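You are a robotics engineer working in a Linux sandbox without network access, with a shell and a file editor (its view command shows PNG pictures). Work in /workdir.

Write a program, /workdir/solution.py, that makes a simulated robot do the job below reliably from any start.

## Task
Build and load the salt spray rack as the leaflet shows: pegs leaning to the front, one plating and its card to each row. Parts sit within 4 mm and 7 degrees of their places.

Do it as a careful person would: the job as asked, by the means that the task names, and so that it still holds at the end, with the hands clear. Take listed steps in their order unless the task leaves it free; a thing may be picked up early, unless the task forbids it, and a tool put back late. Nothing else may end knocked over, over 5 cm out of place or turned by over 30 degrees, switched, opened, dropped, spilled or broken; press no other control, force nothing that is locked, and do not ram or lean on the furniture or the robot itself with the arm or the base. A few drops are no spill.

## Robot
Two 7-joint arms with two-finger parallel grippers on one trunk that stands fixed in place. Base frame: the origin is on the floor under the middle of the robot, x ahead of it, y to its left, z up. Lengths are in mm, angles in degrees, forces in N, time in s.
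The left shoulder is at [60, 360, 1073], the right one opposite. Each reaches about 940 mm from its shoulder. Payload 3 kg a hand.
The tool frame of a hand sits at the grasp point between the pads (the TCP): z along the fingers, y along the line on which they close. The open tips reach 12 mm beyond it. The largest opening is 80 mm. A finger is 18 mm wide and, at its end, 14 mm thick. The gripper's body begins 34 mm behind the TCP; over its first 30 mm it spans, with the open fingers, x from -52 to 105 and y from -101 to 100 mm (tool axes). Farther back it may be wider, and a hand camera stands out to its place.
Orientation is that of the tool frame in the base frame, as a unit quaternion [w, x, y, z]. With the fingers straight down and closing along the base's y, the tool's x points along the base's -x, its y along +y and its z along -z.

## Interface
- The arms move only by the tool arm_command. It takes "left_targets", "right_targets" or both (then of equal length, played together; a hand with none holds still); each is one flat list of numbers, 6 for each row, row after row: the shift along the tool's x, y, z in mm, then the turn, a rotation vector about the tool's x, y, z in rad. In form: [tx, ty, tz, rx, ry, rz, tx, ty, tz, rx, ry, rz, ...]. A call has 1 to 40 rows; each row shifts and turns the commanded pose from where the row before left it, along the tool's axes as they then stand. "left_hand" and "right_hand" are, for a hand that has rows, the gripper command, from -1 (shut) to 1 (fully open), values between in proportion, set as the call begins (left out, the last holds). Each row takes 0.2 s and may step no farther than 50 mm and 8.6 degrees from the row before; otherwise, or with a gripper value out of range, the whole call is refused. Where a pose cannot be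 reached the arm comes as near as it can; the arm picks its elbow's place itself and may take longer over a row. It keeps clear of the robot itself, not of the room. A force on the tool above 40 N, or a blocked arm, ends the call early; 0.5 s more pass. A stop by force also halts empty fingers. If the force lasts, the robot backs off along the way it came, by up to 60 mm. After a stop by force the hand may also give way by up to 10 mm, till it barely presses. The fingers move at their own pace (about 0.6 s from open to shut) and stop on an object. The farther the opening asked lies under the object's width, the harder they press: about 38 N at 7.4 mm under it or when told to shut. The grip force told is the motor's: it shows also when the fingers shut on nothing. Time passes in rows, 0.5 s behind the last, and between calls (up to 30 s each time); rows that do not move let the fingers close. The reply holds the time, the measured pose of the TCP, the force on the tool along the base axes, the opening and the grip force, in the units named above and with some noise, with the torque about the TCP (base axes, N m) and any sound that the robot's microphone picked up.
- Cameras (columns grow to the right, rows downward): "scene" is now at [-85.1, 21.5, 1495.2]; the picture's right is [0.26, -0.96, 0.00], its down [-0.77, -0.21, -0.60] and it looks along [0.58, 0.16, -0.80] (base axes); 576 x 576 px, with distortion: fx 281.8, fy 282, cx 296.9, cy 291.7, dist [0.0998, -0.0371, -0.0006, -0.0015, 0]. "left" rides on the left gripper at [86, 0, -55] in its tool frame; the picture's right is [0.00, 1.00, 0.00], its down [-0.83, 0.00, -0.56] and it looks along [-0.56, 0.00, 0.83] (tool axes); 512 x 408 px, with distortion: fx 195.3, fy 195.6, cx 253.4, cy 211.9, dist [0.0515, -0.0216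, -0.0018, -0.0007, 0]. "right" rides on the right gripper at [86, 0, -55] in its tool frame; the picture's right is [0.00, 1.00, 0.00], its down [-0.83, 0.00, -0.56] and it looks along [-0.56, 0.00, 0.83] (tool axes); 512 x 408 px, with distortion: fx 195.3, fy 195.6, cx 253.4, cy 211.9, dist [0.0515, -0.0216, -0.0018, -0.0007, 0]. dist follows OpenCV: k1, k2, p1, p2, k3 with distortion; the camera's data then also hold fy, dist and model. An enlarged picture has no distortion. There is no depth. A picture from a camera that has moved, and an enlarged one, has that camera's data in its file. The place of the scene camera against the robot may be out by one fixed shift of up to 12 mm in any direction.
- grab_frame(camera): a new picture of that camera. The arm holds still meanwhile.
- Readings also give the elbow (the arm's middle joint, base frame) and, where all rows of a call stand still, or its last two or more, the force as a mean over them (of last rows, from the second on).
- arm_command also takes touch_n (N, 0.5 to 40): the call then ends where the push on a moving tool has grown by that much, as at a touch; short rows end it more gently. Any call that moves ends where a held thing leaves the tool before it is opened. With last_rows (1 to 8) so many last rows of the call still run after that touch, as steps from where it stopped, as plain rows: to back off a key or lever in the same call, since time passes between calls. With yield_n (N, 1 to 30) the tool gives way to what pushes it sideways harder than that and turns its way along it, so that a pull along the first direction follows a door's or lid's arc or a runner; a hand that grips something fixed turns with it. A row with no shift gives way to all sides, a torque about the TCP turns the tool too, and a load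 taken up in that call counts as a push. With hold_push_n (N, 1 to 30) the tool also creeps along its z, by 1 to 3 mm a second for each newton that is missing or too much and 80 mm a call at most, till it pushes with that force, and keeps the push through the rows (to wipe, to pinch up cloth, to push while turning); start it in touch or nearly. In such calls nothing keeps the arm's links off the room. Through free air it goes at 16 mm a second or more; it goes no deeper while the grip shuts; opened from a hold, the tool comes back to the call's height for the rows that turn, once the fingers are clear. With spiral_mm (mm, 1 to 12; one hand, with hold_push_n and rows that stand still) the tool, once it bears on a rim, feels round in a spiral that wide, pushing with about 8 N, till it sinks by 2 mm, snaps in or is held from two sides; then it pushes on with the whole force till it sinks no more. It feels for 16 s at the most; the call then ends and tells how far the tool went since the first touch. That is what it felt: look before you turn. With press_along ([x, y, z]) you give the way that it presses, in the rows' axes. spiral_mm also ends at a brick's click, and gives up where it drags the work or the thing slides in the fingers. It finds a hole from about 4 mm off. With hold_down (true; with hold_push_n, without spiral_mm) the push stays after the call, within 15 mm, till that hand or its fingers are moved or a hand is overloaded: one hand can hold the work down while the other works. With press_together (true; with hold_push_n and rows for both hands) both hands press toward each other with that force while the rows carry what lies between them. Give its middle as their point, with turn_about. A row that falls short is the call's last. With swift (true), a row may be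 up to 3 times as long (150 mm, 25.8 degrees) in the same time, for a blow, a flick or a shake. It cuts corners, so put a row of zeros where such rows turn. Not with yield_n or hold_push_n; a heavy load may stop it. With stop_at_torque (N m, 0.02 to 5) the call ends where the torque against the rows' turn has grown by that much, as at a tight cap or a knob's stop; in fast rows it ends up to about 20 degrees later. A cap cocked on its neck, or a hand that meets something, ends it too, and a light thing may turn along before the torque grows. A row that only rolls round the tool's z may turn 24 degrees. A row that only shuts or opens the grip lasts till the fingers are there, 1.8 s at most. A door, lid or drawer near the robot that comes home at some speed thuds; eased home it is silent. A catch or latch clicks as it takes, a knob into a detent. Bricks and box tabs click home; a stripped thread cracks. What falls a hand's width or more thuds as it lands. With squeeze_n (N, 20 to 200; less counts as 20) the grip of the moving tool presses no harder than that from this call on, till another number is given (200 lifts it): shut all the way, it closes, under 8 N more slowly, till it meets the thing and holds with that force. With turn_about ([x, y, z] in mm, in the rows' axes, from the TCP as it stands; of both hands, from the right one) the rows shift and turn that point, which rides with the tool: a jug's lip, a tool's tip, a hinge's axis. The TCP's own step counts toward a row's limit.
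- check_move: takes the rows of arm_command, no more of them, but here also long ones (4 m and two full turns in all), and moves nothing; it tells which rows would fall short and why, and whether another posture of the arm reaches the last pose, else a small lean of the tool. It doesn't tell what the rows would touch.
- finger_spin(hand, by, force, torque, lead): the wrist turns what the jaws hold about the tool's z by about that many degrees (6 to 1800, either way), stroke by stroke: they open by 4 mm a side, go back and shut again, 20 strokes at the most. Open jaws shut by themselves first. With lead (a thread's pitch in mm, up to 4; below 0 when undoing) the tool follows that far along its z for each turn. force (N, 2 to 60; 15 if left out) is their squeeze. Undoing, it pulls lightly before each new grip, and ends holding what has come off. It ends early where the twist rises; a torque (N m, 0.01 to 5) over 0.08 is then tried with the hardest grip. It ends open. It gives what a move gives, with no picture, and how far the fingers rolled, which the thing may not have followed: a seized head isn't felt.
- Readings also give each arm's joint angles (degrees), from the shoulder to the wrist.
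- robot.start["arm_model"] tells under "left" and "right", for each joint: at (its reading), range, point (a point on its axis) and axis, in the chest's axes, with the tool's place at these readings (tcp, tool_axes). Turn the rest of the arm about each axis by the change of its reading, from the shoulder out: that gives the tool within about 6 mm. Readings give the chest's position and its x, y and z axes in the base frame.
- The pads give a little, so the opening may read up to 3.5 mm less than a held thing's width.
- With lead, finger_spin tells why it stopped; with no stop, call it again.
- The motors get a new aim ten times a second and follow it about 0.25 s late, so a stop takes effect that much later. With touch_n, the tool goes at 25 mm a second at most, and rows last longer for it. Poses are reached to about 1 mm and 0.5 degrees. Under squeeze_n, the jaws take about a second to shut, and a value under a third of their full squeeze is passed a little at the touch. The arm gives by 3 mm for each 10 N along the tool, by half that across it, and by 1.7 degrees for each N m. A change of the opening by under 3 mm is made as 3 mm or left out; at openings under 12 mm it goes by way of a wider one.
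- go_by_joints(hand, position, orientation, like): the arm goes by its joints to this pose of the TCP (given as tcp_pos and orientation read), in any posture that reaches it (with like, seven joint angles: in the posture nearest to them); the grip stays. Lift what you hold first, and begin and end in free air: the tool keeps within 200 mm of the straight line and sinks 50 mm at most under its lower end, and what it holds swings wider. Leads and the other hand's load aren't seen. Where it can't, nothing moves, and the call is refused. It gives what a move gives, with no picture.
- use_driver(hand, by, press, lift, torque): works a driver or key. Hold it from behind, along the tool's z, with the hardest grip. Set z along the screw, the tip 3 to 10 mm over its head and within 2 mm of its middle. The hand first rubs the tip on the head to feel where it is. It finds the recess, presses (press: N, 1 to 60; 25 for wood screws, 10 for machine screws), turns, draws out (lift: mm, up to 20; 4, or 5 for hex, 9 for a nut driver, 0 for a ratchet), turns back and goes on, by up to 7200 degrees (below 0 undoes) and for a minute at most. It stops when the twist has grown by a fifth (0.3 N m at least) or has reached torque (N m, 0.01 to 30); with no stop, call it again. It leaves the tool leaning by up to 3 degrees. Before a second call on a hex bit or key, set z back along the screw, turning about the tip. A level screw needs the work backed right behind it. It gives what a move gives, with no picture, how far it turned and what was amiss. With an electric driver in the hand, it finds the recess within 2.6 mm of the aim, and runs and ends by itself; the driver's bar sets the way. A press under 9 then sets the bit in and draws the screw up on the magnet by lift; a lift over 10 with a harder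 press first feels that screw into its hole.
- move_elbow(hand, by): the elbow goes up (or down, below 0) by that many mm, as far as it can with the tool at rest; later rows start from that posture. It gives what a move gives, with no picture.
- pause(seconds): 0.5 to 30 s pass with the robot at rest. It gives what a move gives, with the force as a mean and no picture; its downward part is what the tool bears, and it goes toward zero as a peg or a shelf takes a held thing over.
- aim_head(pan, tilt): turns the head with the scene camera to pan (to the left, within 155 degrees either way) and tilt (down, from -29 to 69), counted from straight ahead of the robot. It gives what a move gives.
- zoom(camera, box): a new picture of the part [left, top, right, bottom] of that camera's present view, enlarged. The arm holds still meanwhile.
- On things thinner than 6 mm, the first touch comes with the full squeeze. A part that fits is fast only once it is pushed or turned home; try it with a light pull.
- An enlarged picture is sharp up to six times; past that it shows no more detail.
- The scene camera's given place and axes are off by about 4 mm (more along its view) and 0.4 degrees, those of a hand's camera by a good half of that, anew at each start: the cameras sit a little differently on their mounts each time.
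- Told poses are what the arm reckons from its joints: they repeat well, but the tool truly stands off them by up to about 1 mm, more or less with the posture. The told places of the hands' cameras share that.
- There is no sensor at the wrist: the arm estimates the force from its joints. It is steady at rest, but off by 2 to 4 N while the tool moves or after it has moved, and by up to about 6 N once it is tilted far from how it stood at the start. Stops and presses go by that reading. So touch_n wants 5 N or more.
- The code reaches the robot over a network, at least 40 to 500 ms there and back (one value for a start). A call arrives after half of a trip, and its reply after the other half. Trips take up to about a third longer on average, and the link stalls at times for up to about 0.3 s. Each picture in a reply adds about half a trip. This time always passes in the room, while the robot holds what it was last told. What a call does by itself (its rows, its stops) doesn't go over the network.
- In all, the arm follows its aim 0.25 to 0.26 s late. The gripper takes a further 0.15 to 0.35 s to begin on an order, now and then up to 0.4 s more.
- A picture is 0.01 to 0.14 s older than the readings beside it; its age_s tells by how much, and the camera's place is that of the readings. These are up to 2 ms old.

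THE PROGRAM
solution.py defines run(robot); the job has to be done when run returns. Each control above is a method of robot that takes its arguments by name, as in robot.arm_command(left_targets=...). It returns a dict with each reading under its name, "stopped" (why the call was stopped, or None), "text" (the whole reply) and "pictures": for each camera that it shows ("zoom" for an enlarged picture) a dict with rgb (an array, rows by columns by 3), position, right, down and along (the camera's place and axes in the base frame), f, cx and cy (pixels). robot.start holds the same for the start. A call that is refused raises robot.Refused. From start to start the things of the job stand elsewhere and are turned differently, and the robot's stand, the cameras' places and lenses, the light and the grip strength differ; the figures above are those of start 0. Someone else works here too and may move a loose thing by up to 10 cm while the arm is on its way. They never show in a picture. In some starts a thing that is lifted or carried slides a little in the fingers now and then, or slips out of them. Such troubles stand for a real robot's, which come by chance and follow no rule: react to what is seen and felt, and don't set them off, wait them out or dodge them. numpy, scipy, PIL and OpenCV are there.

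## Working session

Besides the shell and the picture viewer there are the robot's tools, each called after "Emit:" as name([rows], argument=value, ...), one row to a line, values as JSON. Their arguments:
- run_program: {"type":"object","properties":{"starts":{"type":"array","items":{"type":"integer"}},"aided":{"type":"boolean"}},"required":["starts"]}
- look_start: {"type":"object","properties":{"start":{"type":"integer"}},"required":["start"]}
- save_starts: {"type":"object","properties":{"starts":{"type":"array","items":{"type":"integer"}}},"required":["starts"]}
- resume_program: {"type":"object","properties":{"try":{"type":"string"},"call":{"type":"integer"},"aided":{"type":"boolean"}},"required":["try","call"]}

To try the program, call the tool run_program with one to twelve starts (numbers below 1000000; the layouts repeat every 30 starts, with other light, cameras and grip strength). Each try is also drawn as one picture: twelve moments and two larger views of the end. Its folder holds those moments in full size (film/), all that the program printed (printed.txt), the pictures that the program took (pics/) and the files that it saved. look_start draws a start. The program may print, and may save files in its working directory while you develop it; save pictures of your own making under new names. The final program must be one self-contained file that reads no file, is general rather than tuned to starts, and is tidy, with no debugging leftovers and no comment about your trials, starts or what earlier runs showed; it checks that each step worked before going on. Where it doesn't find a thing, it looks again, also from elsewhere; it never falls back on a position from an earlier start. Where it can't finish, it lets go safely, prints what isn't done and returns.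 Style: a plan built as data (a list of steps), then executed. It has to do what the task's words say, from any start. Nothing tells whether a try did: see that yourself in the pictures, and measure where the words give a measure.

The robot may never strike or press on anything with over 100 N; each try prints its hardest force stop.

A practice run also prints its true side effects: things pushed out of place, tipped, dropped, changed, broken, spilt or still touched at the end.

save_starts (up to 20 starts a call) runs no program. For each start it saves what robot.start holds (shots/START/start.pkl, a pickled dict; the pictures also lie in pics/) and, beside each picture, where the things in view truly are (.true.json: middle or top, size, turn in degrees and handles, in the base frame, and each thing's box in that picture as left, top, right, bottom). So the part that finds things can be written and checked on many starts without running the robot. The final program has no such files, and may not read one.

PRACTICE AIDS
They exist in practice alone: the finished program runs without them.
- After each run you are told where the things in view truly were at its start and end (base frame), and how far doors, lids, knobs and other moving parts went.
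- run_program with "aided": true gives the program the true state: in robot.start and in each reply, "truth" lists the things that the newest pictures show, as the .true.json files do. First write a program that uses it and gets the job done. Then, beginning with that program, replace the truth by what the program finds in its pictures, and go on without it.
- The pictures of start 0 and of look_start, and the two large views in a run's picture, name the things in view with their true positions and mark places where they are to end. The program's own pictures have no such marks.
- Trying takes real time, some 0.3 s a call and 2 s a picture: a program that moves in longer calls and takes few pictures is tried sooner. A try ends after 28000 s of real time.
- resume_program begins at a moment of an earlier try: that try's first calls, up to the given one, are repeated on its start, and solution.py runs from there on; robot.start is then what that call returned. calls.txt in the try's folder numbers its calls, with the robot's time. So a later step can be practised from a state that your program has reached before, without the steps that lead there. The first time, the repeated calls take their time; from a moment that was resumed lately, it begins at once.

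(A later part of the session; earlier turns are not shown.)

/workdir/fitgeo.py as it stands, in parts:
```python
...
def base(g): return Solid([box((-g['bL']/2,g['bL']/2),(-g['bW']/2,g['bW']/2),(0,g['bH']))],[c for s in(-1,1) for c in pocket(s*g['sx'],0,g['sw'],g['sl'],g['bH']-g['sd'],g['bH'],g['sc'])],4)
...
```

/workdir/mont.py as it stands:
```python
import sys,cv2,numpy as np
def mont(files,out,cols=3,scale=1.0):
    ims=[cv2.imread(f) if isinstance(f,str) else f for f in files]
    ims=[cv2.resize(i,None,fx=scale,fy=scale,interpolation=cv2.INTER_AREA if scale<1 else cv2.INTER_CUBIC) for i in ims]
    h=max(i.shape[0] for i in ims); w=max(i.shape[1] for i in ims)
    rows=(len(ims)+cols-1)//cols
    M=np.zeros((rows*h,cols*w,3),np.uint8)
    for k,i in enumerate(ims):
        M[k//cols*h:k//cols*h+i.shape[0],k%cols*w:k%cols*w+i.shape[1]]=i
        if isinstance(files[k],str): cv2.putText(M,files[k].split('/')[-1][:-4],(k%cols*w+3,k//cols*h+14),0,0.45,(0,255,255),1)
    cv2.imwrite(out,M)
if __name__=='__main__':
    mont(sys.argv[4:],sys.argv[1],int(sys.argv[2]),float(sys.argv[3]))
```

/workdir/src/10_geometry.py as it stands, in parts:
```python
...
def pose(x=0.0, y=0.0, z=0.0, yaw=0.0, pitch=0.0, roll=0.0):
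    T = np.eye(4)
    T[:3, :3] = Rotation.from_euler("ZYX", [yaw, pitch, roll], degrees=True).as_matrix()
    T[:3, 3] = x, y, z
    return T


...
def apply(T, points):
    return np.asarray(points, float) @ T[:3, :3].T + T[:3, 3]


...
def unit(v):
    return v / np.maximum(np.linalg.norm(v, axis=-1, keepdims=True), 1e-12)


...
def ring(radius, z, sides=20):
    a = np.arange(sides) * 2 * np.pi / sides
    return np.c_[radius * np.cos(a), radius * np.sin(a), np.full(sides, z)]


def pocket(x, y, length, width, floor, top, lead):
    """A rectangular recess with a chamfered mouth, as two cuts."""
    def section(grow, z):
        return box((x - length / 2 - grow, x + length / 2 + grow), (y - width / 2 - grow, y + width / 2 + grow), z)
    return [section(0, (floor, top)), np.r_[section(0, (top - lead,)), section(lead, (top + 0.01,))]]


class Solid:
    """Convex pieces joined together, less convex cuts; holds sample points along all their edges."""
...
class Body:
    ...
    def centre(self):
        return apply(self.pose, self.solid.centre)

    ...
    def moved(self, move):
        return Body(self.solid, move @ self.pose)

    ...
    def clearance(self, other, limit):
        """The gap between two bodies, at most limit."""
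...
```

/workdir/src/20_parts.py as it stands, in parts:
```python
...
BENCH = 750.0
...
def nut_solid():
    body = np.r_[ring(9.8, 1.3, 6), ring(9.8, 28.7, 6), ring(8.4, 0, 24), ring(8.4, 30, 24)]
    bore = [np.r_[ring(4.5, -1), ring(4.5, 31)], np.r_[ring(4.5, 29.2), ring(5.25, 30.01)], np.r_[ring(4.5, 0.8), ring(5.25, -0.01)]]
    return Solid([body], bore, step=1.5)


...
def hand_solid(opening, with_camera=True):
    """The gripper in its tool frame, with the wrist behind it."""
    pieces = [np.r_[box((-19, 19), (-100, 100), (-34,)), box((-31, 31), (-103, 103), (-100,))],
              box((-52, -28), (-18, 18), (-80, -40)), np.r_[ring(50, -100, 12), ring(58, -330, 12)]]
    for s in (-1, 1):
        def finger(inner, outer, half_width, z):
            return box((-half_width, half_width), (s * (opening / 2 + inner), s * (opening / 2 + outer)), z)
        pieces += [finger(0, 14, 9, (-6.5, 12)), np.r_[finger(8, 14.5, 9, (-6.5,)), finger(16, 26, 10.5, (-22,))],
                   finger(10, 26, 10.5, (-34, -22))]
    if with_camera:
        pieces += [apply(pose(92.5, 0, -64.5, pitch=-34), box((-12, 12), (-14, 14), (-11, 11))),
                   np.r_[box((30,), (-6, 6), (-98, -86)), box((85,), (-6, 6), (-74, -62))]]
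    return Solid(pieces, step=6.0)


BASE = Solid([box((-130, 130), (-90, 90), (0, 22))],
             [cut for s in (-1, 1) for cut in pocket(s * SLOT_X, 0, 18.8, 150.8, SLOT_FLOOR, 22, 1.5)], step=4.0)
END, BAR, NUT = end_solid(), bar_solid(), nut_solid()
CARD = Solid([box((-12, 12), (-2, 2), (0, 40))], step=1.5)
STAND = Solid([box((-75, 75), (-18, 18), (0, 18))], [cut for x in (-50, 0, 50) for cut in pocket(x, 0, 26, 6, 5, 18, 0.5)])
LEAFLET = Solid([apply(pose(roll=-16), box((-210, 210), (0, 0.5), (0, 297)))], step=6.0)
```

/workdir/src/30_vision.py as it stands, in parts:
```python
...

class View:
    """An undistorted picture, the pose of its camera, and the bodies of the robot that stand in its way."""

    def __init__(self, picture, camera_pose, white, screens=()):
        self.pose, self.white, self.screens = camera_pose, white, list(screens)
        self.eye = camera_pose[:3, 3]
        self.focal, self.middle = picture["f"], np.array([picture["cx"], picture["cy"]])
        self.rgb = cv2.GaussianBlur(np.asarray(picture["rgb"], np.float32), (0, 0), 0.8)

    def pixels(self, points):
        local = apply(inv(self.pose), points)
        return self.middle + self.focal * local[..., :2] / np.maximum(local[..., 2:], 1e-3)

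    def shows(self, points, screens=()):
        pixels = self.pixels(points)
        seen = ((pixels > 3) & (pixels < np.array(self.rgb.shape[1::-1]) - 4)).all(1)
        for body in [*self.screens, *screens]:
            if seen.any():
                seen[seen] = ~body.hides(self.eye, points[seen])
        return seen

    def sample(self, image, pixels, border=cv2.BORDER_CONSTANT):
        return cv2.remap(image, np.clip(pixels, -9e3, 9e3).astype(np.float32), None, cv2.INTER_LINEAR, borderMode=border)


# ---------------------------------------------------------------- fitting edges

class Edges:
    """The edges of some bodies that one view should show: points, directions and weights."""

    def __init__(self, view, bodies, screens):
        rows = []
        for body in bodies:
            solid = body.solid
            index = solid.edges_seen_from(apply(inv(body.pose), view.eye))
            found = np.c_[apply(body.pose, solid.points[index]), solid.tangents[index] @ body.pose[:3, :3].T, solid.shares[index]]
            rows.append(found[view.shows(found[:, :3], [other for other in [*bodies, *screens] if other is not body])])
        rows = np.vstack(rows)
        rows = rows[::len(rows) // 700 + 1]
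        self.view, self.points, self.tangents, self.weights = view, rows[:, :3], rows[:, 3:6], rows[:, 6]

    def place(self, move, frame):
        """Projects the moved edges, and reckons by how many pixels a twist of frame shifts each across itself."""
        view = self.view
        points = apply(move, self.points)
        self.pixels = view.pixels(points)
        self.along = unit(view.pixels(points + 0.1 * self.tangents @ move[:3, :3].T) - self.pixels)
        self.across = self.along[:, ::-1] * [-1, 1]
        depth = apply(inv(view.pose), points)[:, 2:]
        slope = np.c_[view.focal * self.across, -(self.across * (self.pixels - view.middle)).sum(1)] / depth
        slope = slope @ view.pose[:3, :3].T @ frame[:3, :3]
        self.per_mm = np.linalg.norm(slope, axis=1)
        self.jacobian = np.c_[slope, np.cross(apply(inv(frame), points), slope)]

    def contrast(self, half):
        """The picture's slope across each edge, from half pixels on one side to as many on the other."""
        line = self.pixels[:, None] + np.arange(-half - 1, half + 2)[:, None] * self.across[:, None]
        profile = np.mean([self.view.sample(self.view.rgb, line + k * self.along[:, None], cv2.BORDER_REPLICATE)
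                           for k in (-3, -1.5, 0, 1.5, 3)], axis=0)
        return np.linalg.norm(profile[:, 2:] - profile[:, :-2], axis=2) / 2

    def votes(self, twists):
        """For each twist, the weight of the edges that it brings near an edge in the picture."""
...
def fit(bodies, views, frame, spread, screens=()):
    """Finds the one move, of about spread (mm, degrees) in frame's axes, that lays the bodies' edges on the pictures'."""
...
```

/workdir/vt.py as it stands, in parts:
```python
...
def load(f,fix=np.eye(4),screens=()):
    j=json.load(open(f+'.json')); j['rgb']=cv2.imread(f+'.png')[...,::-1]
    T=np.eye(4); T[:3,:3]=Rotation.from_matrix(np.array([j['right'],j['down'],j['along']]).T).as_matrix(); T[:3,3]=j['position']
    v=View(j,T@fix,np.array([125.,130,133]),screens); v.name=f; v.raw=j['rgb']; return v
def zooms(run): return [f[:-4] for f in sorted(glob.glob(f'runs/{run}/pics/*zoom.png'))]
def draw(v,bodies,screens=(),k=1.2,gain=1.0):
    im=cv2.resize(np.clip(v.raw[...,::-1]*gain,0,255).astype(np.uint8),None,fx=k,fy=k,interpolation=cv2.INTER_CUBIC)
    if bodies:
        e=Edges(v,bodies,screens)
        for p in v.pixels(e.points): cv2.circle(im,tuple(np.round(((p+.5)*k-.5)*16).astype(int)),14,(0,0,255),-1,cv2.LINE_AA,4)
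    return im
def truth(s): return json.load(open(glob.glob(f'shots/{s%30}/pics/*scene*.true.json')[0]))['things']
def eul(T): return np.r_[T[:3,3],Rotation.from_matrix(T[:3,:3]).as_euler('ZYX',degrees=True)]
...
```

View /workdir/pics/m.png

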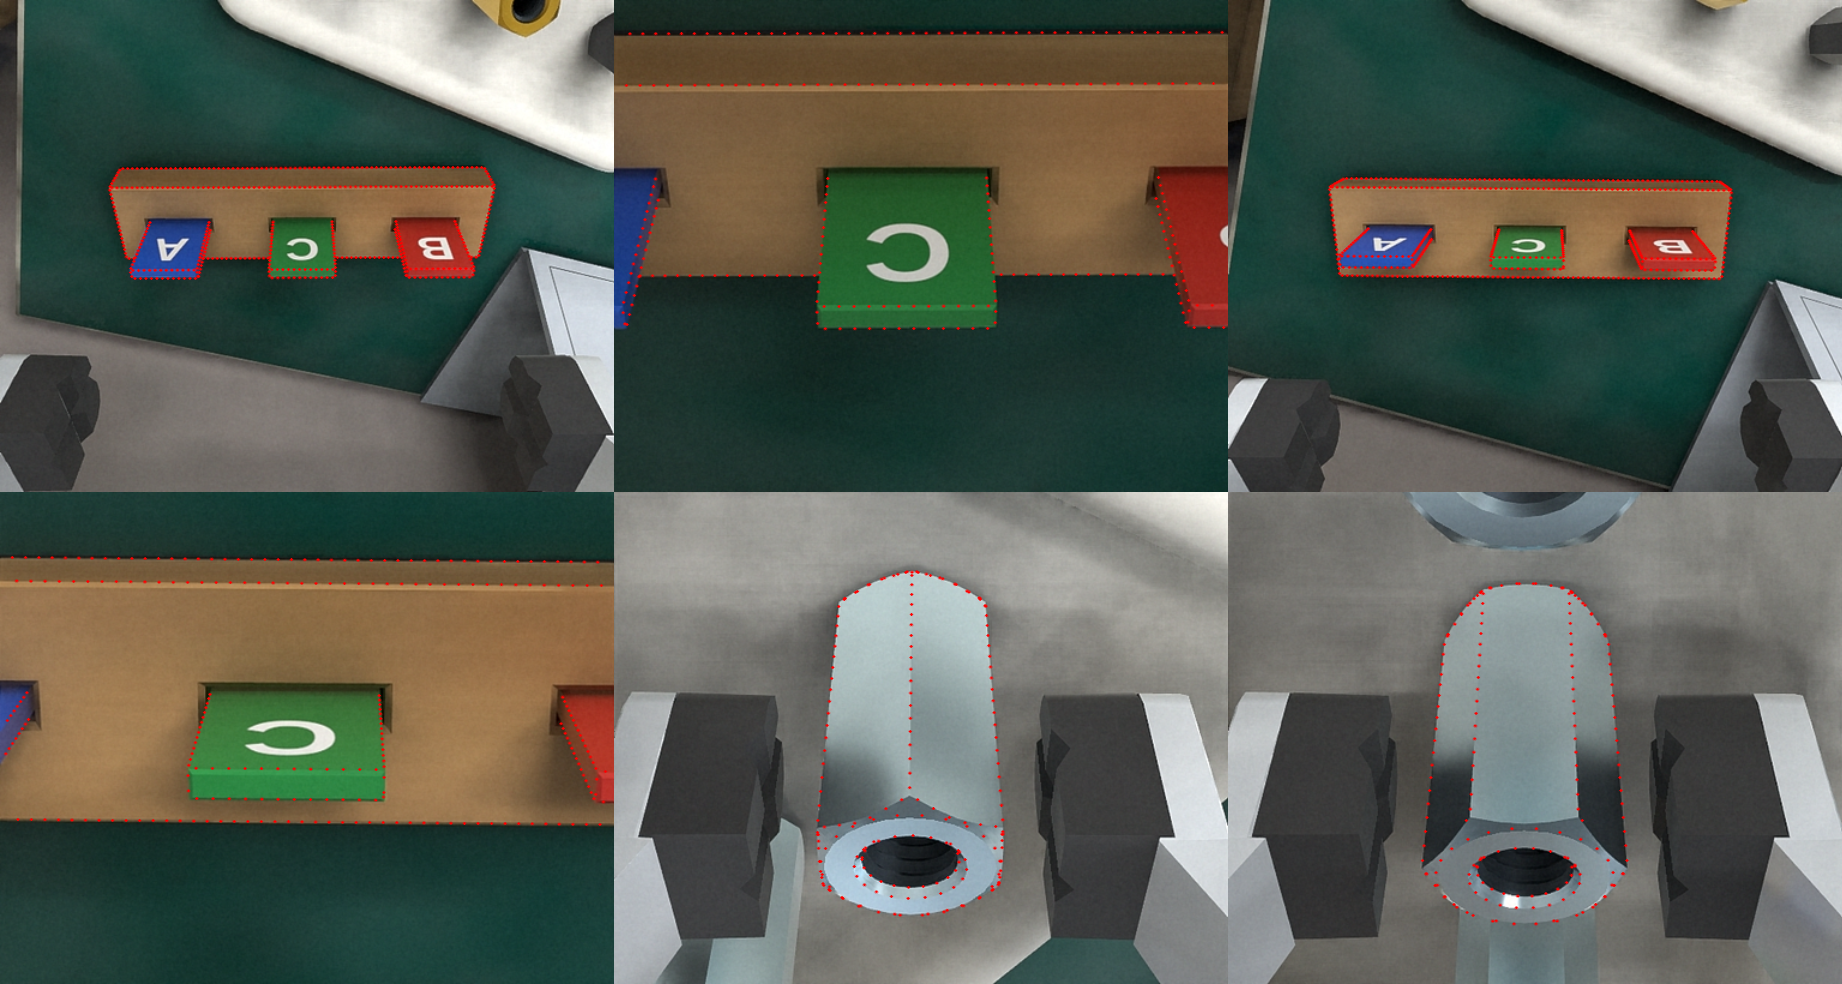

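```bash
cd /workdir && python3 - <<'E'
s=open('src/20_parts.py').read()
s=s.replace('ring(9.8, 1.3, 6), ring(9.8, 28.7, 6), ring(8.4, 0, 24), ring(8.4, 30, 24)','ring(9.8, 1, 6), ring(9.8, 29, 6), ring(8.45, 0, 24), ring(8.45, 30, 24)')
s=s.replace('''STAND = Solid([box((-75, 75), (-18, 18), (0, 18))], [cut for x in (-50, 0, 50) for cut in pocket(x, 0, 26, 6, 5, 18, 0.5)])
LEAFLET = Solid([apply(pose(roll=-16), box((-210, 210), (0, 0.5), (0, 297)))], step=6.0)''',
'''STAND = Solid([box((-75, 75), (-17.7, 17.7), (0, 15.7))], [box((x - 13, x + 13), (-3, 3), (5, 16)) for x in (-50, 0, 50)])
LEAFLET = Solid([np.r_[box((-212, 212), (0, 125), (0,)), box((-212, 212), (83,), (289,))]], step=6.0)


class PadEdges:
    """The sharp edges of the finger pads as the hand's own camera sees them, at one opening."""
    opening = 24.0

    def __init__(self):
        lines = np.array([[(8.5, 1, 9.6), (8.5, 9, 9.6)], [(8.5, 9.46, 9.6), (8.5, 9.46, -5.9)],
                          [(8.5, 8.1, -5.9), (-8.55, 8.1, -5.8)], [(-8.55, 8, -5.8), (-8.55, 0.5, -5.8)],
                          [(-8.55, -0.13, -5.8), (-3.5, -0.13, -5.8)]]) + [0, self.opening / 2, 0]
        lines = np.r_[lines, lines * [1, -1, 1]]
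        self.points = np.vstack([np.linspace(a, b, 20)[2:-2] for a, b in lines])
        self.tangents = np.repeat(unit(lines[:, 1] - lines[:, 0]), 16, axis=0)
        self.shares = np.ones(len(self.points))

    def edges_seen_from(self, eye):
        return np.arange(len(self.points))''')
s=s.replace("np.r_[box((-19, 19), (-100, 100), (-34,)), box((-31, 31), (-103, 103), (-100,))],","np.r_[box((-18, 18), (-95, 95), (-34,)), box((-22, 22), (-100, 100), (-43,)), box((-31, 31), (-102, 102), (-100,))],")
open('src/20_parts.py','w').write(s)

s=open('src/30_vision.py').read()
s=s.replace('''class View:''','''# Ranges of brightness, warmth (red over blue) and greenness, as logarithms against the grey of the rack's base.
COLOURS = {
    "bench": ((-1.7, -0.4), (-1.3, -0.15), (0.22, 0.8)),
    "grey": ((-0.9, 0.22), (-0.22, 0.17), (-0.1, 0.12)),
    "white": ((-0.05, 0.9), (0.05, 0.3), (-0.1, 0.14)),
    "paper": ((0.1, 0.9), (-0.15, 0.08), (-0.1, 0.1)),
    "wood": ((-1.3, 0.2), (0.45, 1.05), (-0.05, 0.22)),
    "black": ((-3.0, -0.7), (-0.3, 0.25), (-0.15, 0.15)),
    "gold": ((-1.3, 0.3), (0.7, 2.2), (0.2, 0.8)),
    "silver": ((-0.2, 0.8), (-0.35, 0.05), (0.0, 0.2)),
    "green": ((-1.5, -0.1), (-0.45, 0.25), (0.6, 1.4)),
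    "red": ((-1.6, 0.0), (0.9, 2.4), (-1.0, -0.2)),
    "blue": ((-1.4, 0.0), (-2.0, -0.7), (-0.35, 0.12)),
}


class View:''')
s=s.replace('''borderMode=border)

''','''borderMode=border)

    def silhouette(self, bodies):
        mask = np.zeros(self.rgb.shape[:2], np.uint8)
        for body in bodies:
            for piece in body.solid.pieces:
                corners = apply(body.pose, piece)
                if (apply(inv(self.pose), corners)[:, 2] > 5).all():
                    cv2.fillConvexPoly(mask, cv2.convexHull(np.rint(self.pixels(corners)).astype(np.int32)), 1)
        return mask > 0

    def likeness(self, colour):
        """For each pixel, from 0 to 1, how well it has that colour."""
        red, green, blue = np.moveaxis(np.log((self.rgb + 4) / (self.white + 4)), -1, 0)
        features = (red + green + blue) / 3, red - blue, green - (red + blue) / 2
        inside = [np.minimum(f - low, high - f) / (0.15 * (high - low)) for f, (low, high) in zip(features, COLOURS[colour])]
        return np.clip(np.min(inside, axis=0) + 0.5, 0, 1).astype(np.float32)

    def colour_share(self, body, colour, screens=()):
        """The share of the body's silhouette that has that colour."""
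        mask = self.silhouette([body]) & ~self.silhouette([*self.screens, *screens])
        return self.likeness(colour)[mask].mean() if mask.any() else 0.0

    def flatten(self, image, xs, ys, z):
        """The picture laid onto a level plane, rows along x."""
        return self.sample(image, self.pixels(np.stack(np.broadcast_arrays(xs[:, None], ys, z), axis=-1)))


# ---------------------------------------------------------------- searching by silhouette

def stencil(body, eye, level, cell, half):
    """The body's shadow from the eye on a level plane, as weights: positive inside and negative on a rim around it."""
    mask = np.zeros((2 * half + 1,) * 2, np.uint8)
    for piece in body.solid.pieces:
        rays = apply(body.pose, piece) - eye
        shadow = (eye + rays * (level - eye[2]) / rays[:, 2:] - body.centre)[:, 1::-1] / cell + half
        cv2.fillConvexPoly(mask, cv2.convexHull(np.rint(shadow * 16).astype(np.int32)), 1, shift=4)
    inner = cv2.erode(mask, np.ones((2, 2))) | (mask & ~cv2.dilate(cv2.erode(mask, np.ones((3, 3))), np.ones((3, 3))))
    rim = cv2.dilate(mask, np.ones((7, 7))) - mask
    return (inner / inner.sum() - rim / rim.sum()).astype(np.float32)


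def search(view, solid, colour, rest, area, yaws=(-180, 180), screens=()):
    """Scores and bodies for the places in the area (low and high x, y) where the solid may lie in that resting pose."""
    likeness = view.likeness(colour) * ~view.silhouette([*view.screens, *screens])
    resting = Body(solid, rest)
    level, extent = resting.centre[2], np.abs(resting.corners - resting.centre).max(0)
    radius, height = np.hypot(*extent[:2]), view.eye[2] - level
    cell = np.clip(radius / 35, 1, 5)
    steps = int(min(1.5 * height / extent[2], 200 / cell)) + 1
    found = []
    for x, y in itertools.product(*(np.arange(low + steps * cell, high + steps * cell, 2 * steps * cell) for low, high in area)):
        lean = np.hypot(x - view.eye[0], y - view.eye[1]) / (height - extent[2])
        half = int((radius * height / (height - extent[2]) + extent[2] * lean) / cell) + 5
        offsets = np.arange(-steps - half, steps + half + 1) * cell
        image = view.flatten(likeness, x + offsets, y + offsets, level)
        if image.sum() * cell ** 2 < radius ** 2 / 5:
            continue
        for yaw in np.arange(*yaws, np.degrees(2 * cell / radius)):
            body = resting.moved(pose(x, y, 0, yaw) @ pose(*-resting.centre[:2]))
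            scores = cv2.matchTemplate(image, stencil(body, view.eye, level, cell, half), cv2.TM_CCORR)
            for i, j in np.argwhere((scores > 0.3) & (scores == cv2.dilate(scores, np.ones((15, 15))))):
                place = x + (i - steps) * cell, y + (j - steps) * cell
                if all(low <= v <= high for v, (low, high) in zip(place, area)):
                    found.append((scores[i, j], body.moved(pose(place[0] - x, place[1] - y))))
    return found

''',1)
s+='''

def settle(body, views, shift, turn, screens=(), lift=1.0, tilt=0.3):
    """Fits a body that rests on something level."""
    return fit([body], views, pose(*body.centre), (shift, shift, lift, tilt, tilt, turn), screens)


def detect(views, solid, colour, rests, area, count, yaws=(-180, 180), screens=(), lift=1.0):
    """Up to count bodies of one sort, best first, each with a quality from 0 to 1; none of them overlaps a screen."""
    candidates = [(score, body, view) for view in views for rest in rests
                  for score, body in search(view, solid, colour, rest, area, yaws, screens)]
    size = np.linalg.norm(solid.high - solid.low)
    tried, fitted = [], []
    for score, body, view in sorted(candidates, key=lambda c: -c[0]):
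        rivals = [other for other in tried if np.linalg.norm(other.centre - body.centre) < size / 3]
        if len(rivals) > len(rests) or any(gap(other.pose, body.pose)[1] < 20 for other in rivals):
            continue
        tried.append(body)
        result = settle(body, [view], max(2.0, size / 70), 350 / size, screens, lift)
        fitted.append(((score + result.support) / 2, body.moved(result.move)))
        if len(tried) >= (count + 2) * (len(rests) + 1):
            break
    chosen = []
    for quality, body in sorted(fitted, key=lambda f: -f[0]):
        if quality > 0.5 and all(body.clearance(other, 0) > -3.5 for other in screens) and \\
                all(np.linalg.norm(other.centre - body.centre) > size / 2 or body.clearance(other, 1) > 0 for _, other in chosen):
            chosen.append((quality, body))
    return chosen[:count]
'''
open('src/30_vision.py','w').write(s)
E
cat > t5.py <<'E'
exec(open('vt.py').read())
AREA=((200,900),(-450,800)); ims=[]
for s in range(10):
    t=truth(s); F=zooms(f'007_start{s}'); t0=time.time()
    P=lambda x: pose(*x['centre'][:2],x['foot_top_z'][0],x['yaw'])
    v0=load(F[0]); d=detect([v0],BASE,'grey',[pose(z=BENCH)],AREA,1,(-130,-50),lift=6); q,b=d[0]
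    tb=Body(BASE,P([x for x in t if 'base' in x['name']][0])); print(s,'base',round(q,2),eul(inv(tb.pose)@b.pose)[:4],round(time.time()-t0,1))
    v=load(F[1]); r=fit([tb],[v],tb.pose,(8,8,8,.3,.3,.5)); fix=inv(v.pose)@inv(r.move)@v.pose
    V=[load(f,fix) for f in F]; white=np.median(V[1].rgb[V[1].silhouette([tb])],0)
    for v in V: v.white=white
    x,y=tb.pose[:2,3]; known=[]
    for n,sol,col,z,cnt,yaws,area,vs in(('leaflet',LEAFLET,'paper',0,1,(-105,-75),((x+130,x+300),(y-200,y+200)),V[:1]),('stand',STAND,'wood',0,1,(-150,-30),AREA,V[3:4]),('end',END,'white',0,2,(-180,180),AREA,V[1:2]),('bar',BAR,'white',0,3,(-180,180),AREA,V[2:3]),
        *[(c+' test',NUT,c,3,4,(0,60),AREA,V[3:4]) for c in('black','gold','silver')],*[(c+' lot',CARD,c,5,1,(-180,0),AREA,V[3:4]) for c in('red','green','blue')]):
        t0=time.time(); d=detect(vs,sol,col,[pose(z=BENCH+z)],area,cnt+1,yaws,[k for k in known if k.solid in(LEAFLET,) or (k.solid is STAND and sol is CARD)]); o=[]
        for q,b in d:
            tt=[P(x) for x in t if n in x['name']]
            e=min([eul(inv(T)@b.pose)[[0,1,3]] for T in tt],key=lambda e:np.hypot(*e[:2])) if tt else None
            o.append(f'{q:.2f}'+('' if e is None else '(%.0f,%.0f)'%(np.hypot(*e[:2]),e[2] if sol is not NUT else (e[2]+30)%60-30)))
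        print('  ',n,*o,'t%.1f'%(time.time()-t0),end=';'); known+=[b for q,b in d[:cnt]]
    print()
E
python3 t5.py
```

```text
0 base 0.88 [-5.33  1.01 -5.29 -0.34] 0.7
   leaflet 0.86 t0.6;   stand 0.80 t0.3;   end 0.89(0,0) 0.87(1,0) 0.59(147,79) t6.2;   bar 0.86(1,0) 0.84(1,1) 0.58(1,-0) t1.9;   black test 0.88 0.83 0.83 0.82 t0.8;   gold test 0.84(2,2) 0.84(2,5) 0.82(2,2) 0.80(1,3) t0.5;   silver test 0.82(2,2) 0.81(1,1) 0.80(2,1) 0.80(2,1) t0.7;   red lot t0.1;   green lot t0.1;   blue lot t0.1;
1 base 0.79 [-2.81  6.75  3.9  -0.8 ] 0.3
   leaflet 0.76 t0.7;   stand 0.86 t0.5;   end 0.92(1,0) 0.91(2,0) 0.53(185,92) t10.3;   bar 0.84(2,1) 0.81(1,1) 0.78(2,1) t1.9;   black test 0.87 0.84 0.83 0.81 t0.8;   gold test 0.84(4,6) 0.82(4,5) 0.81(3,8) 0.79(4,4) t0.5;   silver test 0.79(4,2) 0.74(3,3) 0.74(3,-1) 0.72(3,-0) t0.7;   red lot t0.2;   green lot t0.1;   blue lot t0.1;
2 base 0.89 [-3.78 -0.83 -2.76  0.58] 0.3
   leaflet 0.81 t0.6;   stand 0.80 t0.5;   end 0.93(1,-0) 0.91(1,-0) 0.51(201,82) t9.9;   bar 0.83(2,-1) 0.82(2,-0) 0.80(2,-0) t1.8;   black test 0.86 0.84 0.83 0.83 t0.6;   gold test 0.86(1,3) 0.85(2,3) 0.85(2,5) 0.83(1,5) t0.4;   silver test 0.82(0,1) 0.81(1,-2) 0.79(1,0) 0.79(1,0) t0.7;   red lot t0.2;   green lot t0.1;   blue lot t0.1;
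3 base 0.87 [-3.67 -1.55 -1.    0.38] 0.6
   leaflet 0.85 t0.6;   stand 0.83 t0.3;   end 0.93(1,-0) 0.89(2,0) 0.55(162,88) t10.0;   bar 0.92(1,0) 0.82(2,0) 0.60(3,-178) t1.7;   black test 0.90 0.88 0.85 0.83 t0.7;   gold test 0.86(4,1) 0.82(3,2) 0.81(3,5) 0.80(4,-0) t0.4;   silver test 0.82(4,4) 0.78(4,2) 0.77(3,2) 0.76(4,5) t0.8;   red lot t0.2;   green lot t0.2;   blue lot t0.2;
4 base 0.89 [ 7.35  7.93  5.73 -0.08] 0.5
   leaflet 0.89 t0.6;   stand 0.77 t0.3;   end 0.92(0,0) 0.89(0,0) t7.7;   bar 0.83(1,-0) 0.83(1,1) t2.0;   black test 0.92 0.91 0.87 0.87 t0.8;   gold test 0.87(2,1) 0.86(2,1) 0.86(2,0) 0.86(2,0) t0.5;   silver test 0.82(2,2) 0.80(2,2) 0.80(2,1) 0.80(3,0) t0.8;   red lot t0.2;   green lot t0.2;   blue lot t0.2;
5 base 0.87 [ 5.82 -2.4   5.81  0.42] 0.4
   leaflet 0.84 t0.6;   stand 0.83 t0.4;   end 0.91(0,-1) 0.91(1,-0) 0.55(141,97) t7.8;   bar 0.80(2,0) 0.78(1,-0) 0.53(40,-0) t1.6;   black test 0.88 0.88 0.87 0.86 t0.7;   gold test 0.85(2,0) 0.85(1,4) 0.84(1,3) 0.81(1,-1) t0.4;   silver test 0.80(2,0) 0.80(0,1) 0.80(0,1) 0.79(2,1) t0.7;   red lot t0.1;   green lot t0.1;   blue lot t0.1;
6 base 0.94 [ 6.28 12.83  7.85 -0.2 ] 0.4
   leaflet 0.87 t0.5;   stand 0.81 t0.4;   end 0.90(1,-0) 0.90(1,-0) t6.1;   bar 0.89(1,-0) 0.82(2,-1) 0.79(4,-0) t1.7;   black test 0.86 0.85 0.83 0.82 t0.7;   gold test 0.87(2,2) 0.86(2,3) 0.84(2,4) 0.82(2,2) t0.4;   silver test 0.84(1,-1) 0.82(1,-0) 0.82(1,0) 0.81(2,0) t0.7;   red lot t0.2;   green lot t0.2;   blue lot t0.2;
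7 base 0.79 [-3.16 10.98  4.04 -0.43] 0.3
   leaflet 0.87 t0.6;   stand 0.80 t0.4;   end 0.92(2,1) 0.83(2,1) t6.7;   bar 0.82(3,0) 0.65(2,1) 0.61(16,1) t1.5;   black test 0.84 0.82 0.81 0.81 t0.7;   gold test 0.84(2,2) 0.83(2,2) 0.82(2,3) 0.81(2,2) t0.4;   silver test 0.80(4,3) 0.80(3,0) 0.79(3,2) 0.78(3,1) t0.7;   red lot t0.1;   green lot t0.1;   blue lot t0.1;
8 base 0.92 [ 6.55  5.3  -0.47  0.39] 0.6
   leaflet 0.85 t0.6;   stand 0.81 t0.3;   end 0.90(1,-0) 0.89(2,-1) 0.58(147,98) t7.8;   bar 0.77(1,-0) 0.56(2,-180) 0.51(22,180) 0.50(146,-104) t2.0;   black test 0.90 0.89 0.88 0.88 t0.7;   gold test 0.88(1,0) 0.86(1,1) 0.84(1,0) 0.83(1,0) t0.5;   silver test 0.81(0,2) 0.80(0,2) 0.80(1,1) 0.76(1,-0) t0.7;   red lot t0.1;   green lot t0.1;   blue lot t0.1;
9 base 0.91 [-5.68 13.78  0.83 -0.16] 0.5
   leaflet 0.89 t0.6;   stand 0.85 t0.4;   end 0.91(1,-0) 0.90(1,-0) t5.8;   bar 0.76(1,0) 0.66(1,0) t1.7;   black test 0.87 0.83 0.83 0.83 t0.7;   gold test 0.85(2,2) 0.84(3,4) 0.84(2,4) 0.81(2,3) t0.4;   silver test 0.81(2,0) 0.78(2,1) 0.76(3,2) 0.69(3,17) t0.5;   red lot t0.2;   green lot t0.1;   blue lot t0.1;
```

```bash
cd /workdir && cat > t6.py <<'E'
exec(open('vt.py').read())
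AREA=((200,900),(-450,800)); ims=[]
for s in (3,4,5,7,8,9):
    t=truth(s); F=zooms(f'007_start{s}'); t0=time.time()
    P=lambda x: pose(*x['centre'][:2],x['foot_top_z'][0],x['yaw'])
    tb=Body(BASE,P([x for x in t if 'base' in x['name']][0]))
    v=load(F[1]); r=fit([tb],[v],tb.pose,(8,8,8,.3,.3,.5)); fix=inv(v.pose)@inv(r.move)@v.pose
    V=[load(f,fix) for f in F]; white=np.median(V[1].rgb[V[1].silhouette([tb])],0)
    v=V[2]; v.white=white
    d=detect([v],BAR,'white',[pose(z=BENCH)],AREA,3); print(s,[(x['centre'],x['yaw']) for x in t if 'bar' in x['name']])
    ims.append(draw(v,[b for q,b in d],k=1.1))
mont(ims,'pics/m.png',3)
E
python3 t6.py
```

```text
3 [([504.0, 299.0, 768.0], -3.0), ([532.0, 372.0, 768.0], -3.0), ([513.0, 448.0, 768.0], -6.0)]
4 [([508.0, 412.0, 768.0], 4.0), ([513.0, 468.0, 768.0], -2.0), ([580.0, 544.0, 768.0], 170.0)]
5 [([409.0, 405.0, 768.0], -1.0), ([498.0, 462.0, 768.0], 1.0), ([394.0, 513.0, 768.0], 177.0)]
7 [([397.0, 507.0, 768.0], 3.0), ([422.0, 577.0, 768.0], -1.0), ([522.0, 634.0, 768.0], 1.0)]
8 [([418.0, 420.0, 768.0], -1.0), ([425.0, 468.0, 768.0], 0.0), ([446.0, 518.0, 768.0], -175.0)]
9 [([434.0, 460.0, 768.0], 7.0), ([417.0, 529.0, 768.0], -3.0), ([395.0, 600.0, 768.0], 12.0)]
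```

View /workdir/pics/m.png

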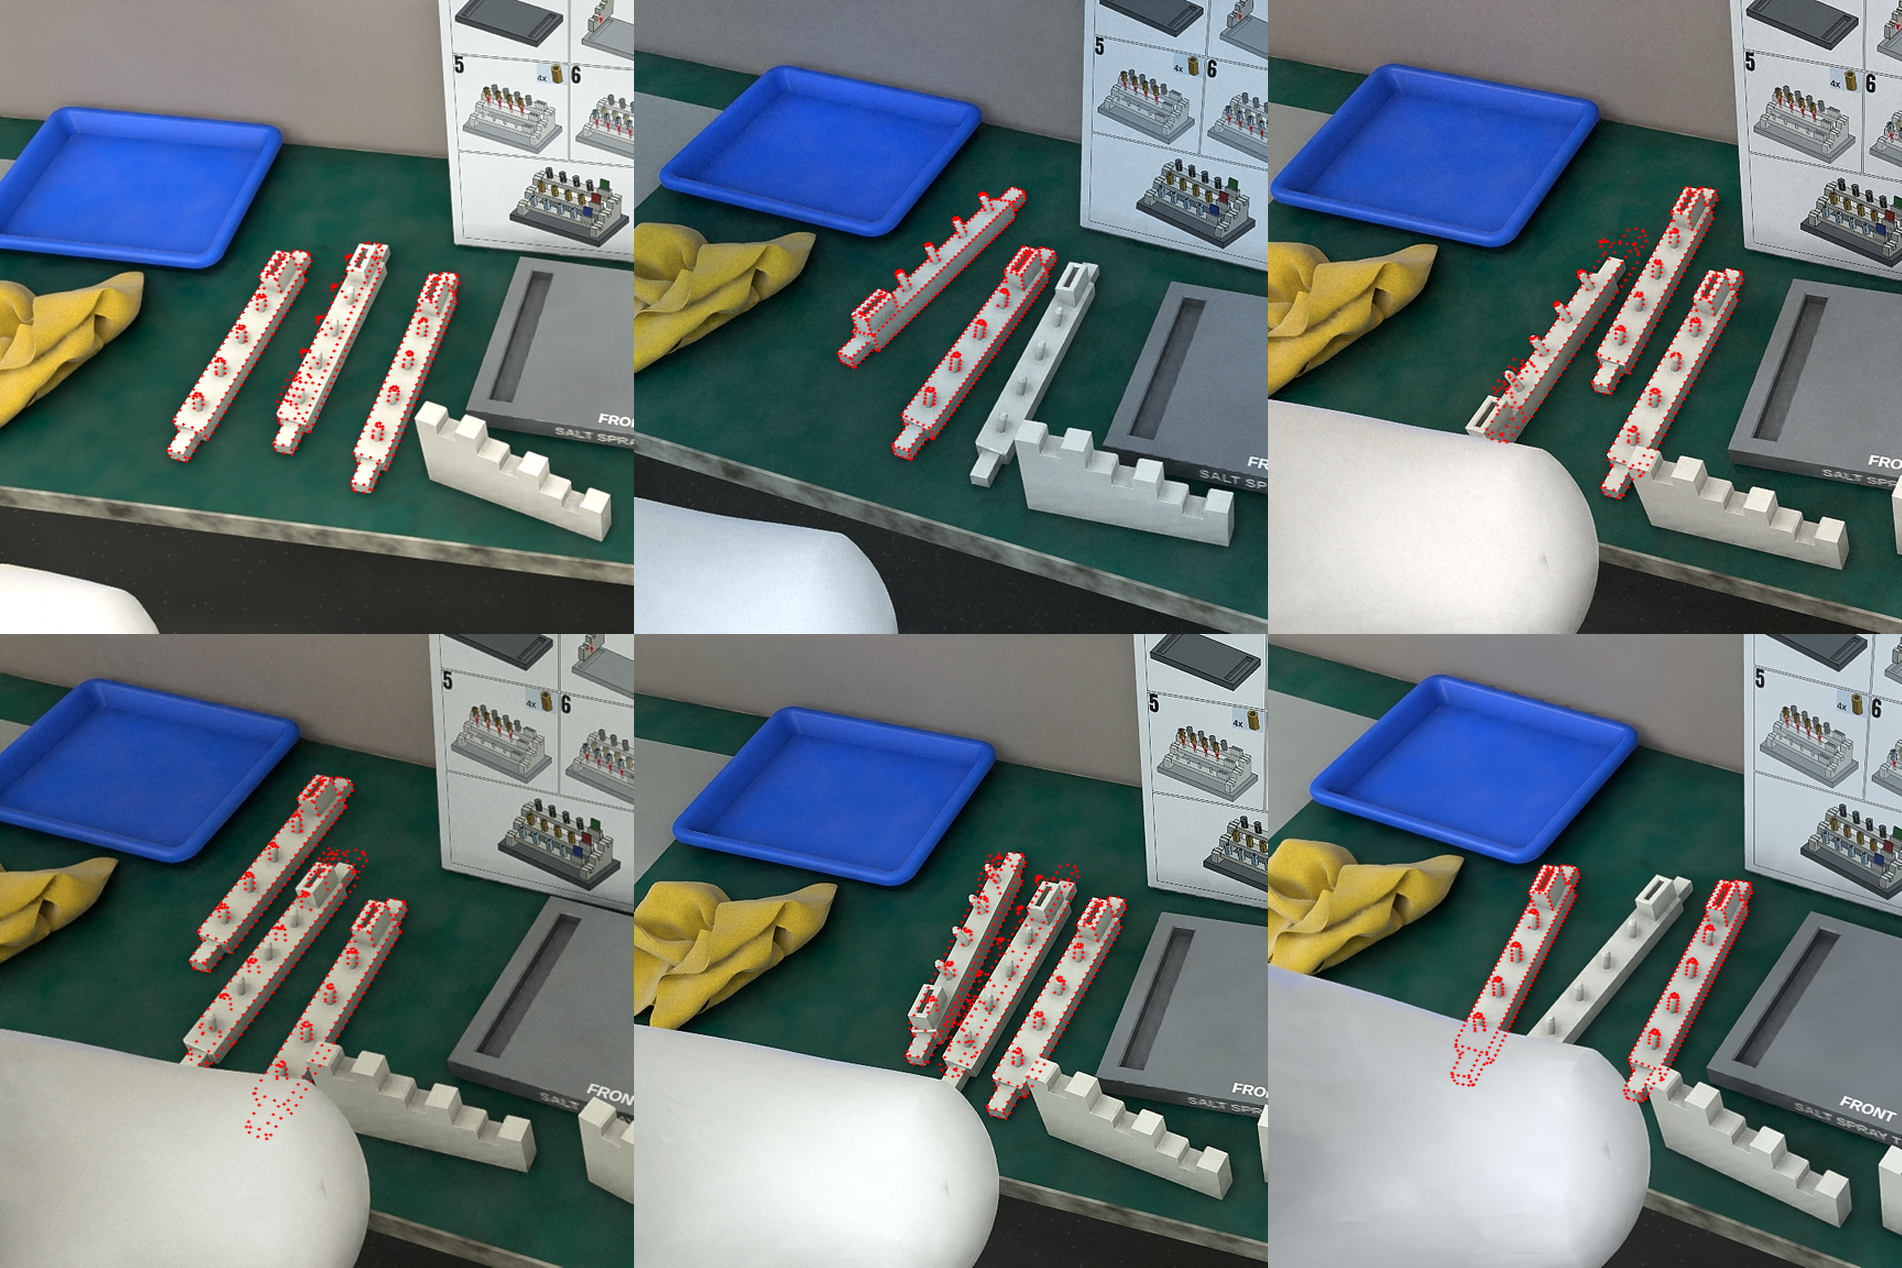

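```bash
cd /workdir && python3 - <<'E'
import pickle,json
st=pickle.load(open('shots/0/start.pkl','rb'))
print(st.keys())
for h in('left','right'):
    m=st['arm_model'][h]
    print(h, {k:v for k,v in m.items() if k!='joints'} if isinstance(m,dict) else m)
    if isinstance(m,dict) and 'joints' in m:
        for j in m['joints']: print('  ',j)
for s in (1,5,17): 
    st=pickle.load(open(f'shots/{s}/start.pkl','rb')); print(st['left_tcp_pos'],st['right_tcp_pos'],st['chest position'],st['head pan, tilt'],st['left_orientation'])
E
cat runs/005_start0/printed.txt | head -50
```

```text
dict_keys(['stopped', 'text', 'time', 'left_tcp_pos', 'left_orientation', 'left_contact_force', 'left_moment', 'left_width', 'left_gripper_force', 'left_joint angles', 'left_elbow', 'right_tcp_pos', 'right_orientation', 'right_contact_force', 'right_moment', 'right_width', 'right_gripper_force', 'right_joint angles', 'right_elbow', 'chest position', 'chest axes', 'head pan, tilt', 'pictures', 'arm_model'])
left {'at': [9.83, 7.58, 4.82, 117.02, -0.84, 55.37, 15.07], 'range': [[-164.0, 164.0], [-99.0, 99.0], [-164.0, 164.0], [6.0, 174.0], [-164.0, 164.0], [-33.0, 179.0], [-209.0, 119.0]], 'point': [[60.0, 360.0, 0.0], [60.0, 360.0, 0.0], [101.1, 352.9, 313.2], [180.2, 332.1, 302.4], [531.0, 238.9, 152.4], [531.0, 238.9, 152.4], [616.1, 216.1, 45.5]], 'axis': [[0.0, 0.0, -1.0], [0.1708, 0.9853, 0.0], [-0.13, 0.0225, -0.9913], [0.2523, 0.9676, -0.0111], [-0.7952, 0.2138, 0.5675], [0.2604, 0.9655, 0.001], [-0.0012, -0.0007, 1.0]], 'slides': [False, False, False, False, False, False, False], 'tcp': [616.2, 216.2, -54.5], 'tool_axes': [[-1.0, 0.0003, -0.0012], [0.0003, 1.0, 0.0007], [0.0012, 0.0007, -1.0]]}
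right {'at': [-2.78, -3.09, 0.35, 127.25, 0.02, 55.84, -2.46], 'range': [[-164.0, 164.0], [-99.0, 99.0], [-164.0, 164.0], [6.0, 174.0], [-164.0, 164.0], [-33.0, 179.0], [-209.0, 119.0]], 'point': [[60.0, -360.0, 0.0], [60.0, -360.0, 0.0], [43.0, -359.2, 315.5], [125.3, -362.7, 320.0], [489.0, -378.2, 172.6], [489.0, -378.2, 172.6], [577.0, -381.9, 65.6]], 'axis': [[0.0, 0.0, 1.0], [0.0486, 0.9988, 0.0], [-0.0538, 0.0026, 0.9985], [0.0424, 0.9991, -0.0003], [0.8267, -0.0353, -0.5615], [0.0426, 0.9991, -0.0001], [0.0, -0.0001, -1.0]], 'slides': [False, False, False, False, False, False, False], 'tcp': [577.0, -381.9, -34.4], 'tool_axes': [[-1.0, -0.0003, 0.0], [-0.0003, 1.0, -0.0001], [0.0, -0.0001, -1.0]]}
[574.0, 272.3, 1074.4] [643.5, -255.5, 1098.3] [0.2, -0.1, 1073.1] [20.6, 49.7] [0.0, -0.001, 1.0, 0.0]
[452.9, 172.6, 1029.6] [465.2, -248.2, 1029.5] [-0.1, 0.1, 1073.0] [15.8, 54.3] [0.0, 0.001, 1.0, 0.001]
[513.4, 21.7, 1005.9] [494.7, -450.5, 1093.3] [-0.1, 0.0, 1073.0] [9.7, 55.3] [0.0, 0.0, 1.0, 0.0]
time: 2.3
left_tcp_pos: [615.8, 536.3, 1179.3]
left_orientation: [0.001, 0.0, 1.0, -0.001]
left_contact_force: [-0.9, -0.5, -0.3]
left_moment: [0.05, 0.08, 0.05]
left_width: 80.0
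left_gripper_force: 0.0
left_joint angles: [-7.5, 3.7, -10.6, 98.0, 0.8, 78.3, -18.2]
left_elbow: [159.0, 387.8, 1383.0]
right_tcp_pos: [577.1, -382.0, 1038.7]
right_orientation: [0.0, 0.0, 1.0, 0.0]
right_contact_force: [0.5, -1.4, -0.1]
right_moment: [0.28, 0.02, 0.01]
right_width: 80.0
right_gripper_force: 0.0
right_joint angles: [-2.8, -3.1, 0.4, 127.2, 0.0, 55.8, -2.5]
right_elbow: [125.1, -363.0, 1393.0]
left joints allow a turn about the tool's z of: [190.0, -130.0]
chest position: [0.1, -0.3, 1072.9]
chest axes: [[1.0, 0.0001, 0.0], [-0.0001, 1.0, 0.0002], [0.0, -0.0002, 1.0]]
head pan, tilt: [15.3, 53.3]
dict_keys(['stopped', 'text', 'time', 'left_tcp_pos', 'left_orientation', 'left_contact_force', 'left_moment', 'left_width', 'left_gripper_force', 'left_joint angles', 'left_elbow', 'right_tcp_pos', 'right_orientation', 'right_contact_force', 'right_moment', 'right_width', 'right_gripper_force', 'right_joint angles', 'right_elbow', "left joints allow a turn about the tool's z of", 'chest position', 'chest axes', 'head pan, tilt', 'truth', 'pictures']) dict_keys([])
taken
(245, 160, 405, 290) (576, 576, 3) {'position': array([ -85.1,   21.5, 1495.2]), 'right': array([ 0.2635, -0.9647,  0.    ]), 'down': array([-0.773 , -0.2111, -0.5982]), 'along': array([ 0.5771,  0.1577, -0.8013]), 'f': 1024.1, 'cx': 187.7, 'cy': 525.3, 'age_s': 0.047}
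(250, 165, 330, 225) (576, 576, 3) {'position': array([ -85.1,   21.5, 1495.2]), 'right': array([ 0.2635, -0.9647,  0.    ]), 'down': array([-0.773 , -0.2111, -0.5982]), 'along': array([ 0.5771,  0.1576, -0.8013]), 'f': 2044.2, 'cx': 337.2, 'cy': 978.1, 'age_s': 0.042}
(320, 170, 400, 230) (576, 576, 3) {'position': array([ -85.1,   21.5, 1495.2]), 'right': array([ 0.2635, -0.9647,  0.    ]), 'down': array([-0.773 , -0.2111, -0.5982]), 'along': array([ 0.5771,  0.1576, -0.8013]), 'f': 2060.5, 'cx': -166.7, 'cy': 946.6, 'age_s': 0.05}
(250, 205, 330, 265) (576, 576, 3) {'position': array([ -85.1,   21.5, 1495.2]), 'right': array([ 0.2635, -0.9647,  0.    ]), 'down': array([-0.773 , -0.2111, -0.5982]), 'along': array([ 0.5771,  0.1576, -0.8013]), 'f': 2036.2, 'cx': 337.0, 'cy': 693.9, 'age_s': 0.045}
(320, 205, 400, 265) (576, 576, 3) {'position': array([ -85.1,   21.5, 1495.2]), 'right': array([ 0.2635, -0.9647,  0.    ]), 'down': array([-0.773 , -0.2111, -0.5982]), 'along': array([ 0.5771,  0.1576, -0.8013]), 'f': 2054.3, 'cx': -167.3, 'cy': 696.5, 'age_s': 0.053}
(250, 230, 330, 290) (576, 576, 3) {'position': array([ -85.1,   21.5, 1495.2]), 'right': array([ 0.2635, -0.9647,  0.    ]), 'down': array([-0.773 , -0.2111, -0.5982]), 'along': array([ 0.5771,  0.1576, -0.8013]), 'f': 2034.2, 'cx': 337.3, 'cy': 515.5, 'age_s': 0.038}
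(320, 230, 400, 290) (576, 576, 3) {'position': array([ -85.1,   21.5, 1495.2]), 'right': array([ 0.2635, -0.9647,  0.    ]), 'down': array([-0.773 , -0.2111, -0.5982]), 'along': array([ 0.5771,  0.1576, -0.8013]), 'f': 2054.3, 'cx': -167.9, 'cy': 517.5, 'age_s': 0.036}
(245, 255, 345, 335) (576, 576, 3) {'position': array([ -85.1,   21.5, 1495.2]), 'right': array([ 0.2635, -0.9647,  0.    ]), 'down': array([-0.773 , -0.2111, -0.5982]), 'along': array([ 0.5771,  0.1576, -0.8013]), 'f': 1628.6, 'cx': 298.5, 'cy': 268.9, 'age_s': 0.054}
(225, 290, 305, 350) (576, 576, 3) {'position': array([ -85.1,   21.5, 1495.2]), 'right': array([ 0.2635, -0.9647,  0.    ]), 'down': array([-0.773 , -0.2111, -0.5982]), 'along': array([ 0.5771,  0.1576, -0.8013]), 'f': 2042.2, 'cx': 517.3, 'cy': 83.8, 'age_s': 0.029}
(280, 295, 360, 355) (576, 576, 3) {'position': array([ -85.1,   21.5, 1495.2]), 'right': array([ 0.2635, -0.9647,  0.    ]), 'down': array([-0.773 , -0.2111, -0.5982]), 'along': array([ 0.5771,  0.1576, -0.8013]), 'f': 2036.2, 'cx': 121.9, 'cy': 48.7, 'age_s': 0.047}
(160, 240, 260, 330) (576, 576, 3) {'position': array([ -85.1,   21.5, 1495.2]), 'right': array([ 0.2635, -0.9647,  0.    ]), 'down': array([-0.773 , -0.2111, -0.5982]), 'along': array([ 0.5771,  0.1576, -0.8013]), 'f': 1670.7, 'cx': 793.3, 'cy': 327.0, 'age_s': 0.055}
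(345, 285, 425, 370) (576, 576, 3) {'position': array([ -85.1,   21.5, 1495.2]), 'right': array([ 0.2635, -0.9647,  0.    ]), 'down': array([-0.773 , -0.2111, -0.5982]), 'along': array([ 0.5771,  0.1576, -0.8013]), 'f': 1927.8, 'cx': -306.1, 'cy': 45.6, 'age_s': 0.029}
(375, 260, 435, 300) (576, 576, 3) {'position': array([ -85.1,   21.5, 1495.2]), 'right': array([ 0.2635, -0.9647,  0.    ]), 'down': array([-0.773 , -0.2111, -0.5982]), 'along': array([ 0.5771,  0.1576, -0.8013]), 'f': 2796.6, 'cx': -769.4, 'cy': 402.9, 'age_s': 0.048}
9.92 times; it has an f, cx and cy of its own
```

```bash
cd /workdir && head -16 runs/008_start0/printed.txt; tail -45 runs/010_start0/calls.txt | cut -c1-220 | head -30
```

```text
(0, 0, 0) [0. 0. 0.] [0.0, 0.0, 1.0, 0.0] [-0.5, 0.1, 0.0] 1.4
(40, 0, 0) [-0.1 -0.2 -0.9] [0.001, 0.0, 1.0, 0.0] [2.1, -1.4, -2.2] 2.3
(0, 0, 0) [ 0.  -0.2 -0.5] [0.0, -0.001, 1.0, 0.0] [1.3, -0.4, -1.4] 3.3
(0, 0, 0) [ 0.1 -0.2 -0.5] [0.0, -0.001, 1.0, 0.0] [1.2, -0.5, -1.5] 4.2
(1, 0, 0) [ 0.3 -0.5 -0.2] [0.0, 0.0, 1.0, 0.0] [1.1, -1.1, -1.0] 5.1
(1, 0, 0) [ 0.3 -0.6 -0.1] [0.0, 0.0, 1.0, 0.0] [1.4, -0.8, -1.5] 6.1
(-1, 0, 0) [ 0.3 -0.5 -0.5] [0.0, 0.0, 1.0, 0.0] [1.8, -0.3, -1.3] 7.0
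(-1, 0, 0) [-0.8 -0.4 -0.4] [0.0, 0.0, 1.0, 0.0] [1.7, -0.5, -1.1] 7.9
(0, 40, 0) [-0.3 -0.2 -0.5] [0.0, 0.001, 1.0, -0.001] [-1.7, -2.6, -1.0] 8.9
(0, 0, 0) [-0.3 -0.5 -0.5] [0.0, 0.0, 1.0, 0.0] [-1.0, -1.4, 0.1] 9.8
(0, -0.5, 0) [-0.3  0.  -0.5] [0.0, 0.0, 1.0, 0.0] [-1.0, -1.6, -0.1] 10.7
(0, -0.5, 0) [-0.1 -0.5 -0.4] [0.0, 0.0, 1.0, 0.0] [-1.2, -1.5, 0.4] 11.7
(0, 0, 40) [ 0.1 -0.7 -0.6] [0.0, -0.001, 1.0, 0.0] [0.8, -2.3, -0.1] 12.8
(0, 0, -1) [-0.1 -0.7 -0.2] [0.0, 0.0, 1.0, 0.0] [0.3, -1.0, -1.0] 13.7
Traceback (most recent call last):
56 77.9 s zoom
57 79.2 s arm_command
58 79.4 s zoom
59 80.7 s arm_command
60 80.9 s zoom
61 84.2 s arm_command
62 85.6 s arm_command
63 86.9 s arm_command
64 88.5 s arm_command
65 89.8 s arm_command
66 91.4 s arm_command
67 91.6 s zoom
68 93.0 s arm_command
69 93.3 s zoom
70 94.5 s arm_command
71 94.7 s zoom
72 98.0 s arm_command
73 99.1 s arm_command
74 100.5 s arm_command
75 102.5 s arm_command
76 104.3 s arm_command
77 105.4 s arm_command
78 107.1 s arm_command
79 107.3 s zoom
80 108.6 s arm_command
81 108.8 s zoom
82 109.8 s arm_command
83 110.1 s zoom
84 112.9 s arm_command
85 114.0 s arm_command
```

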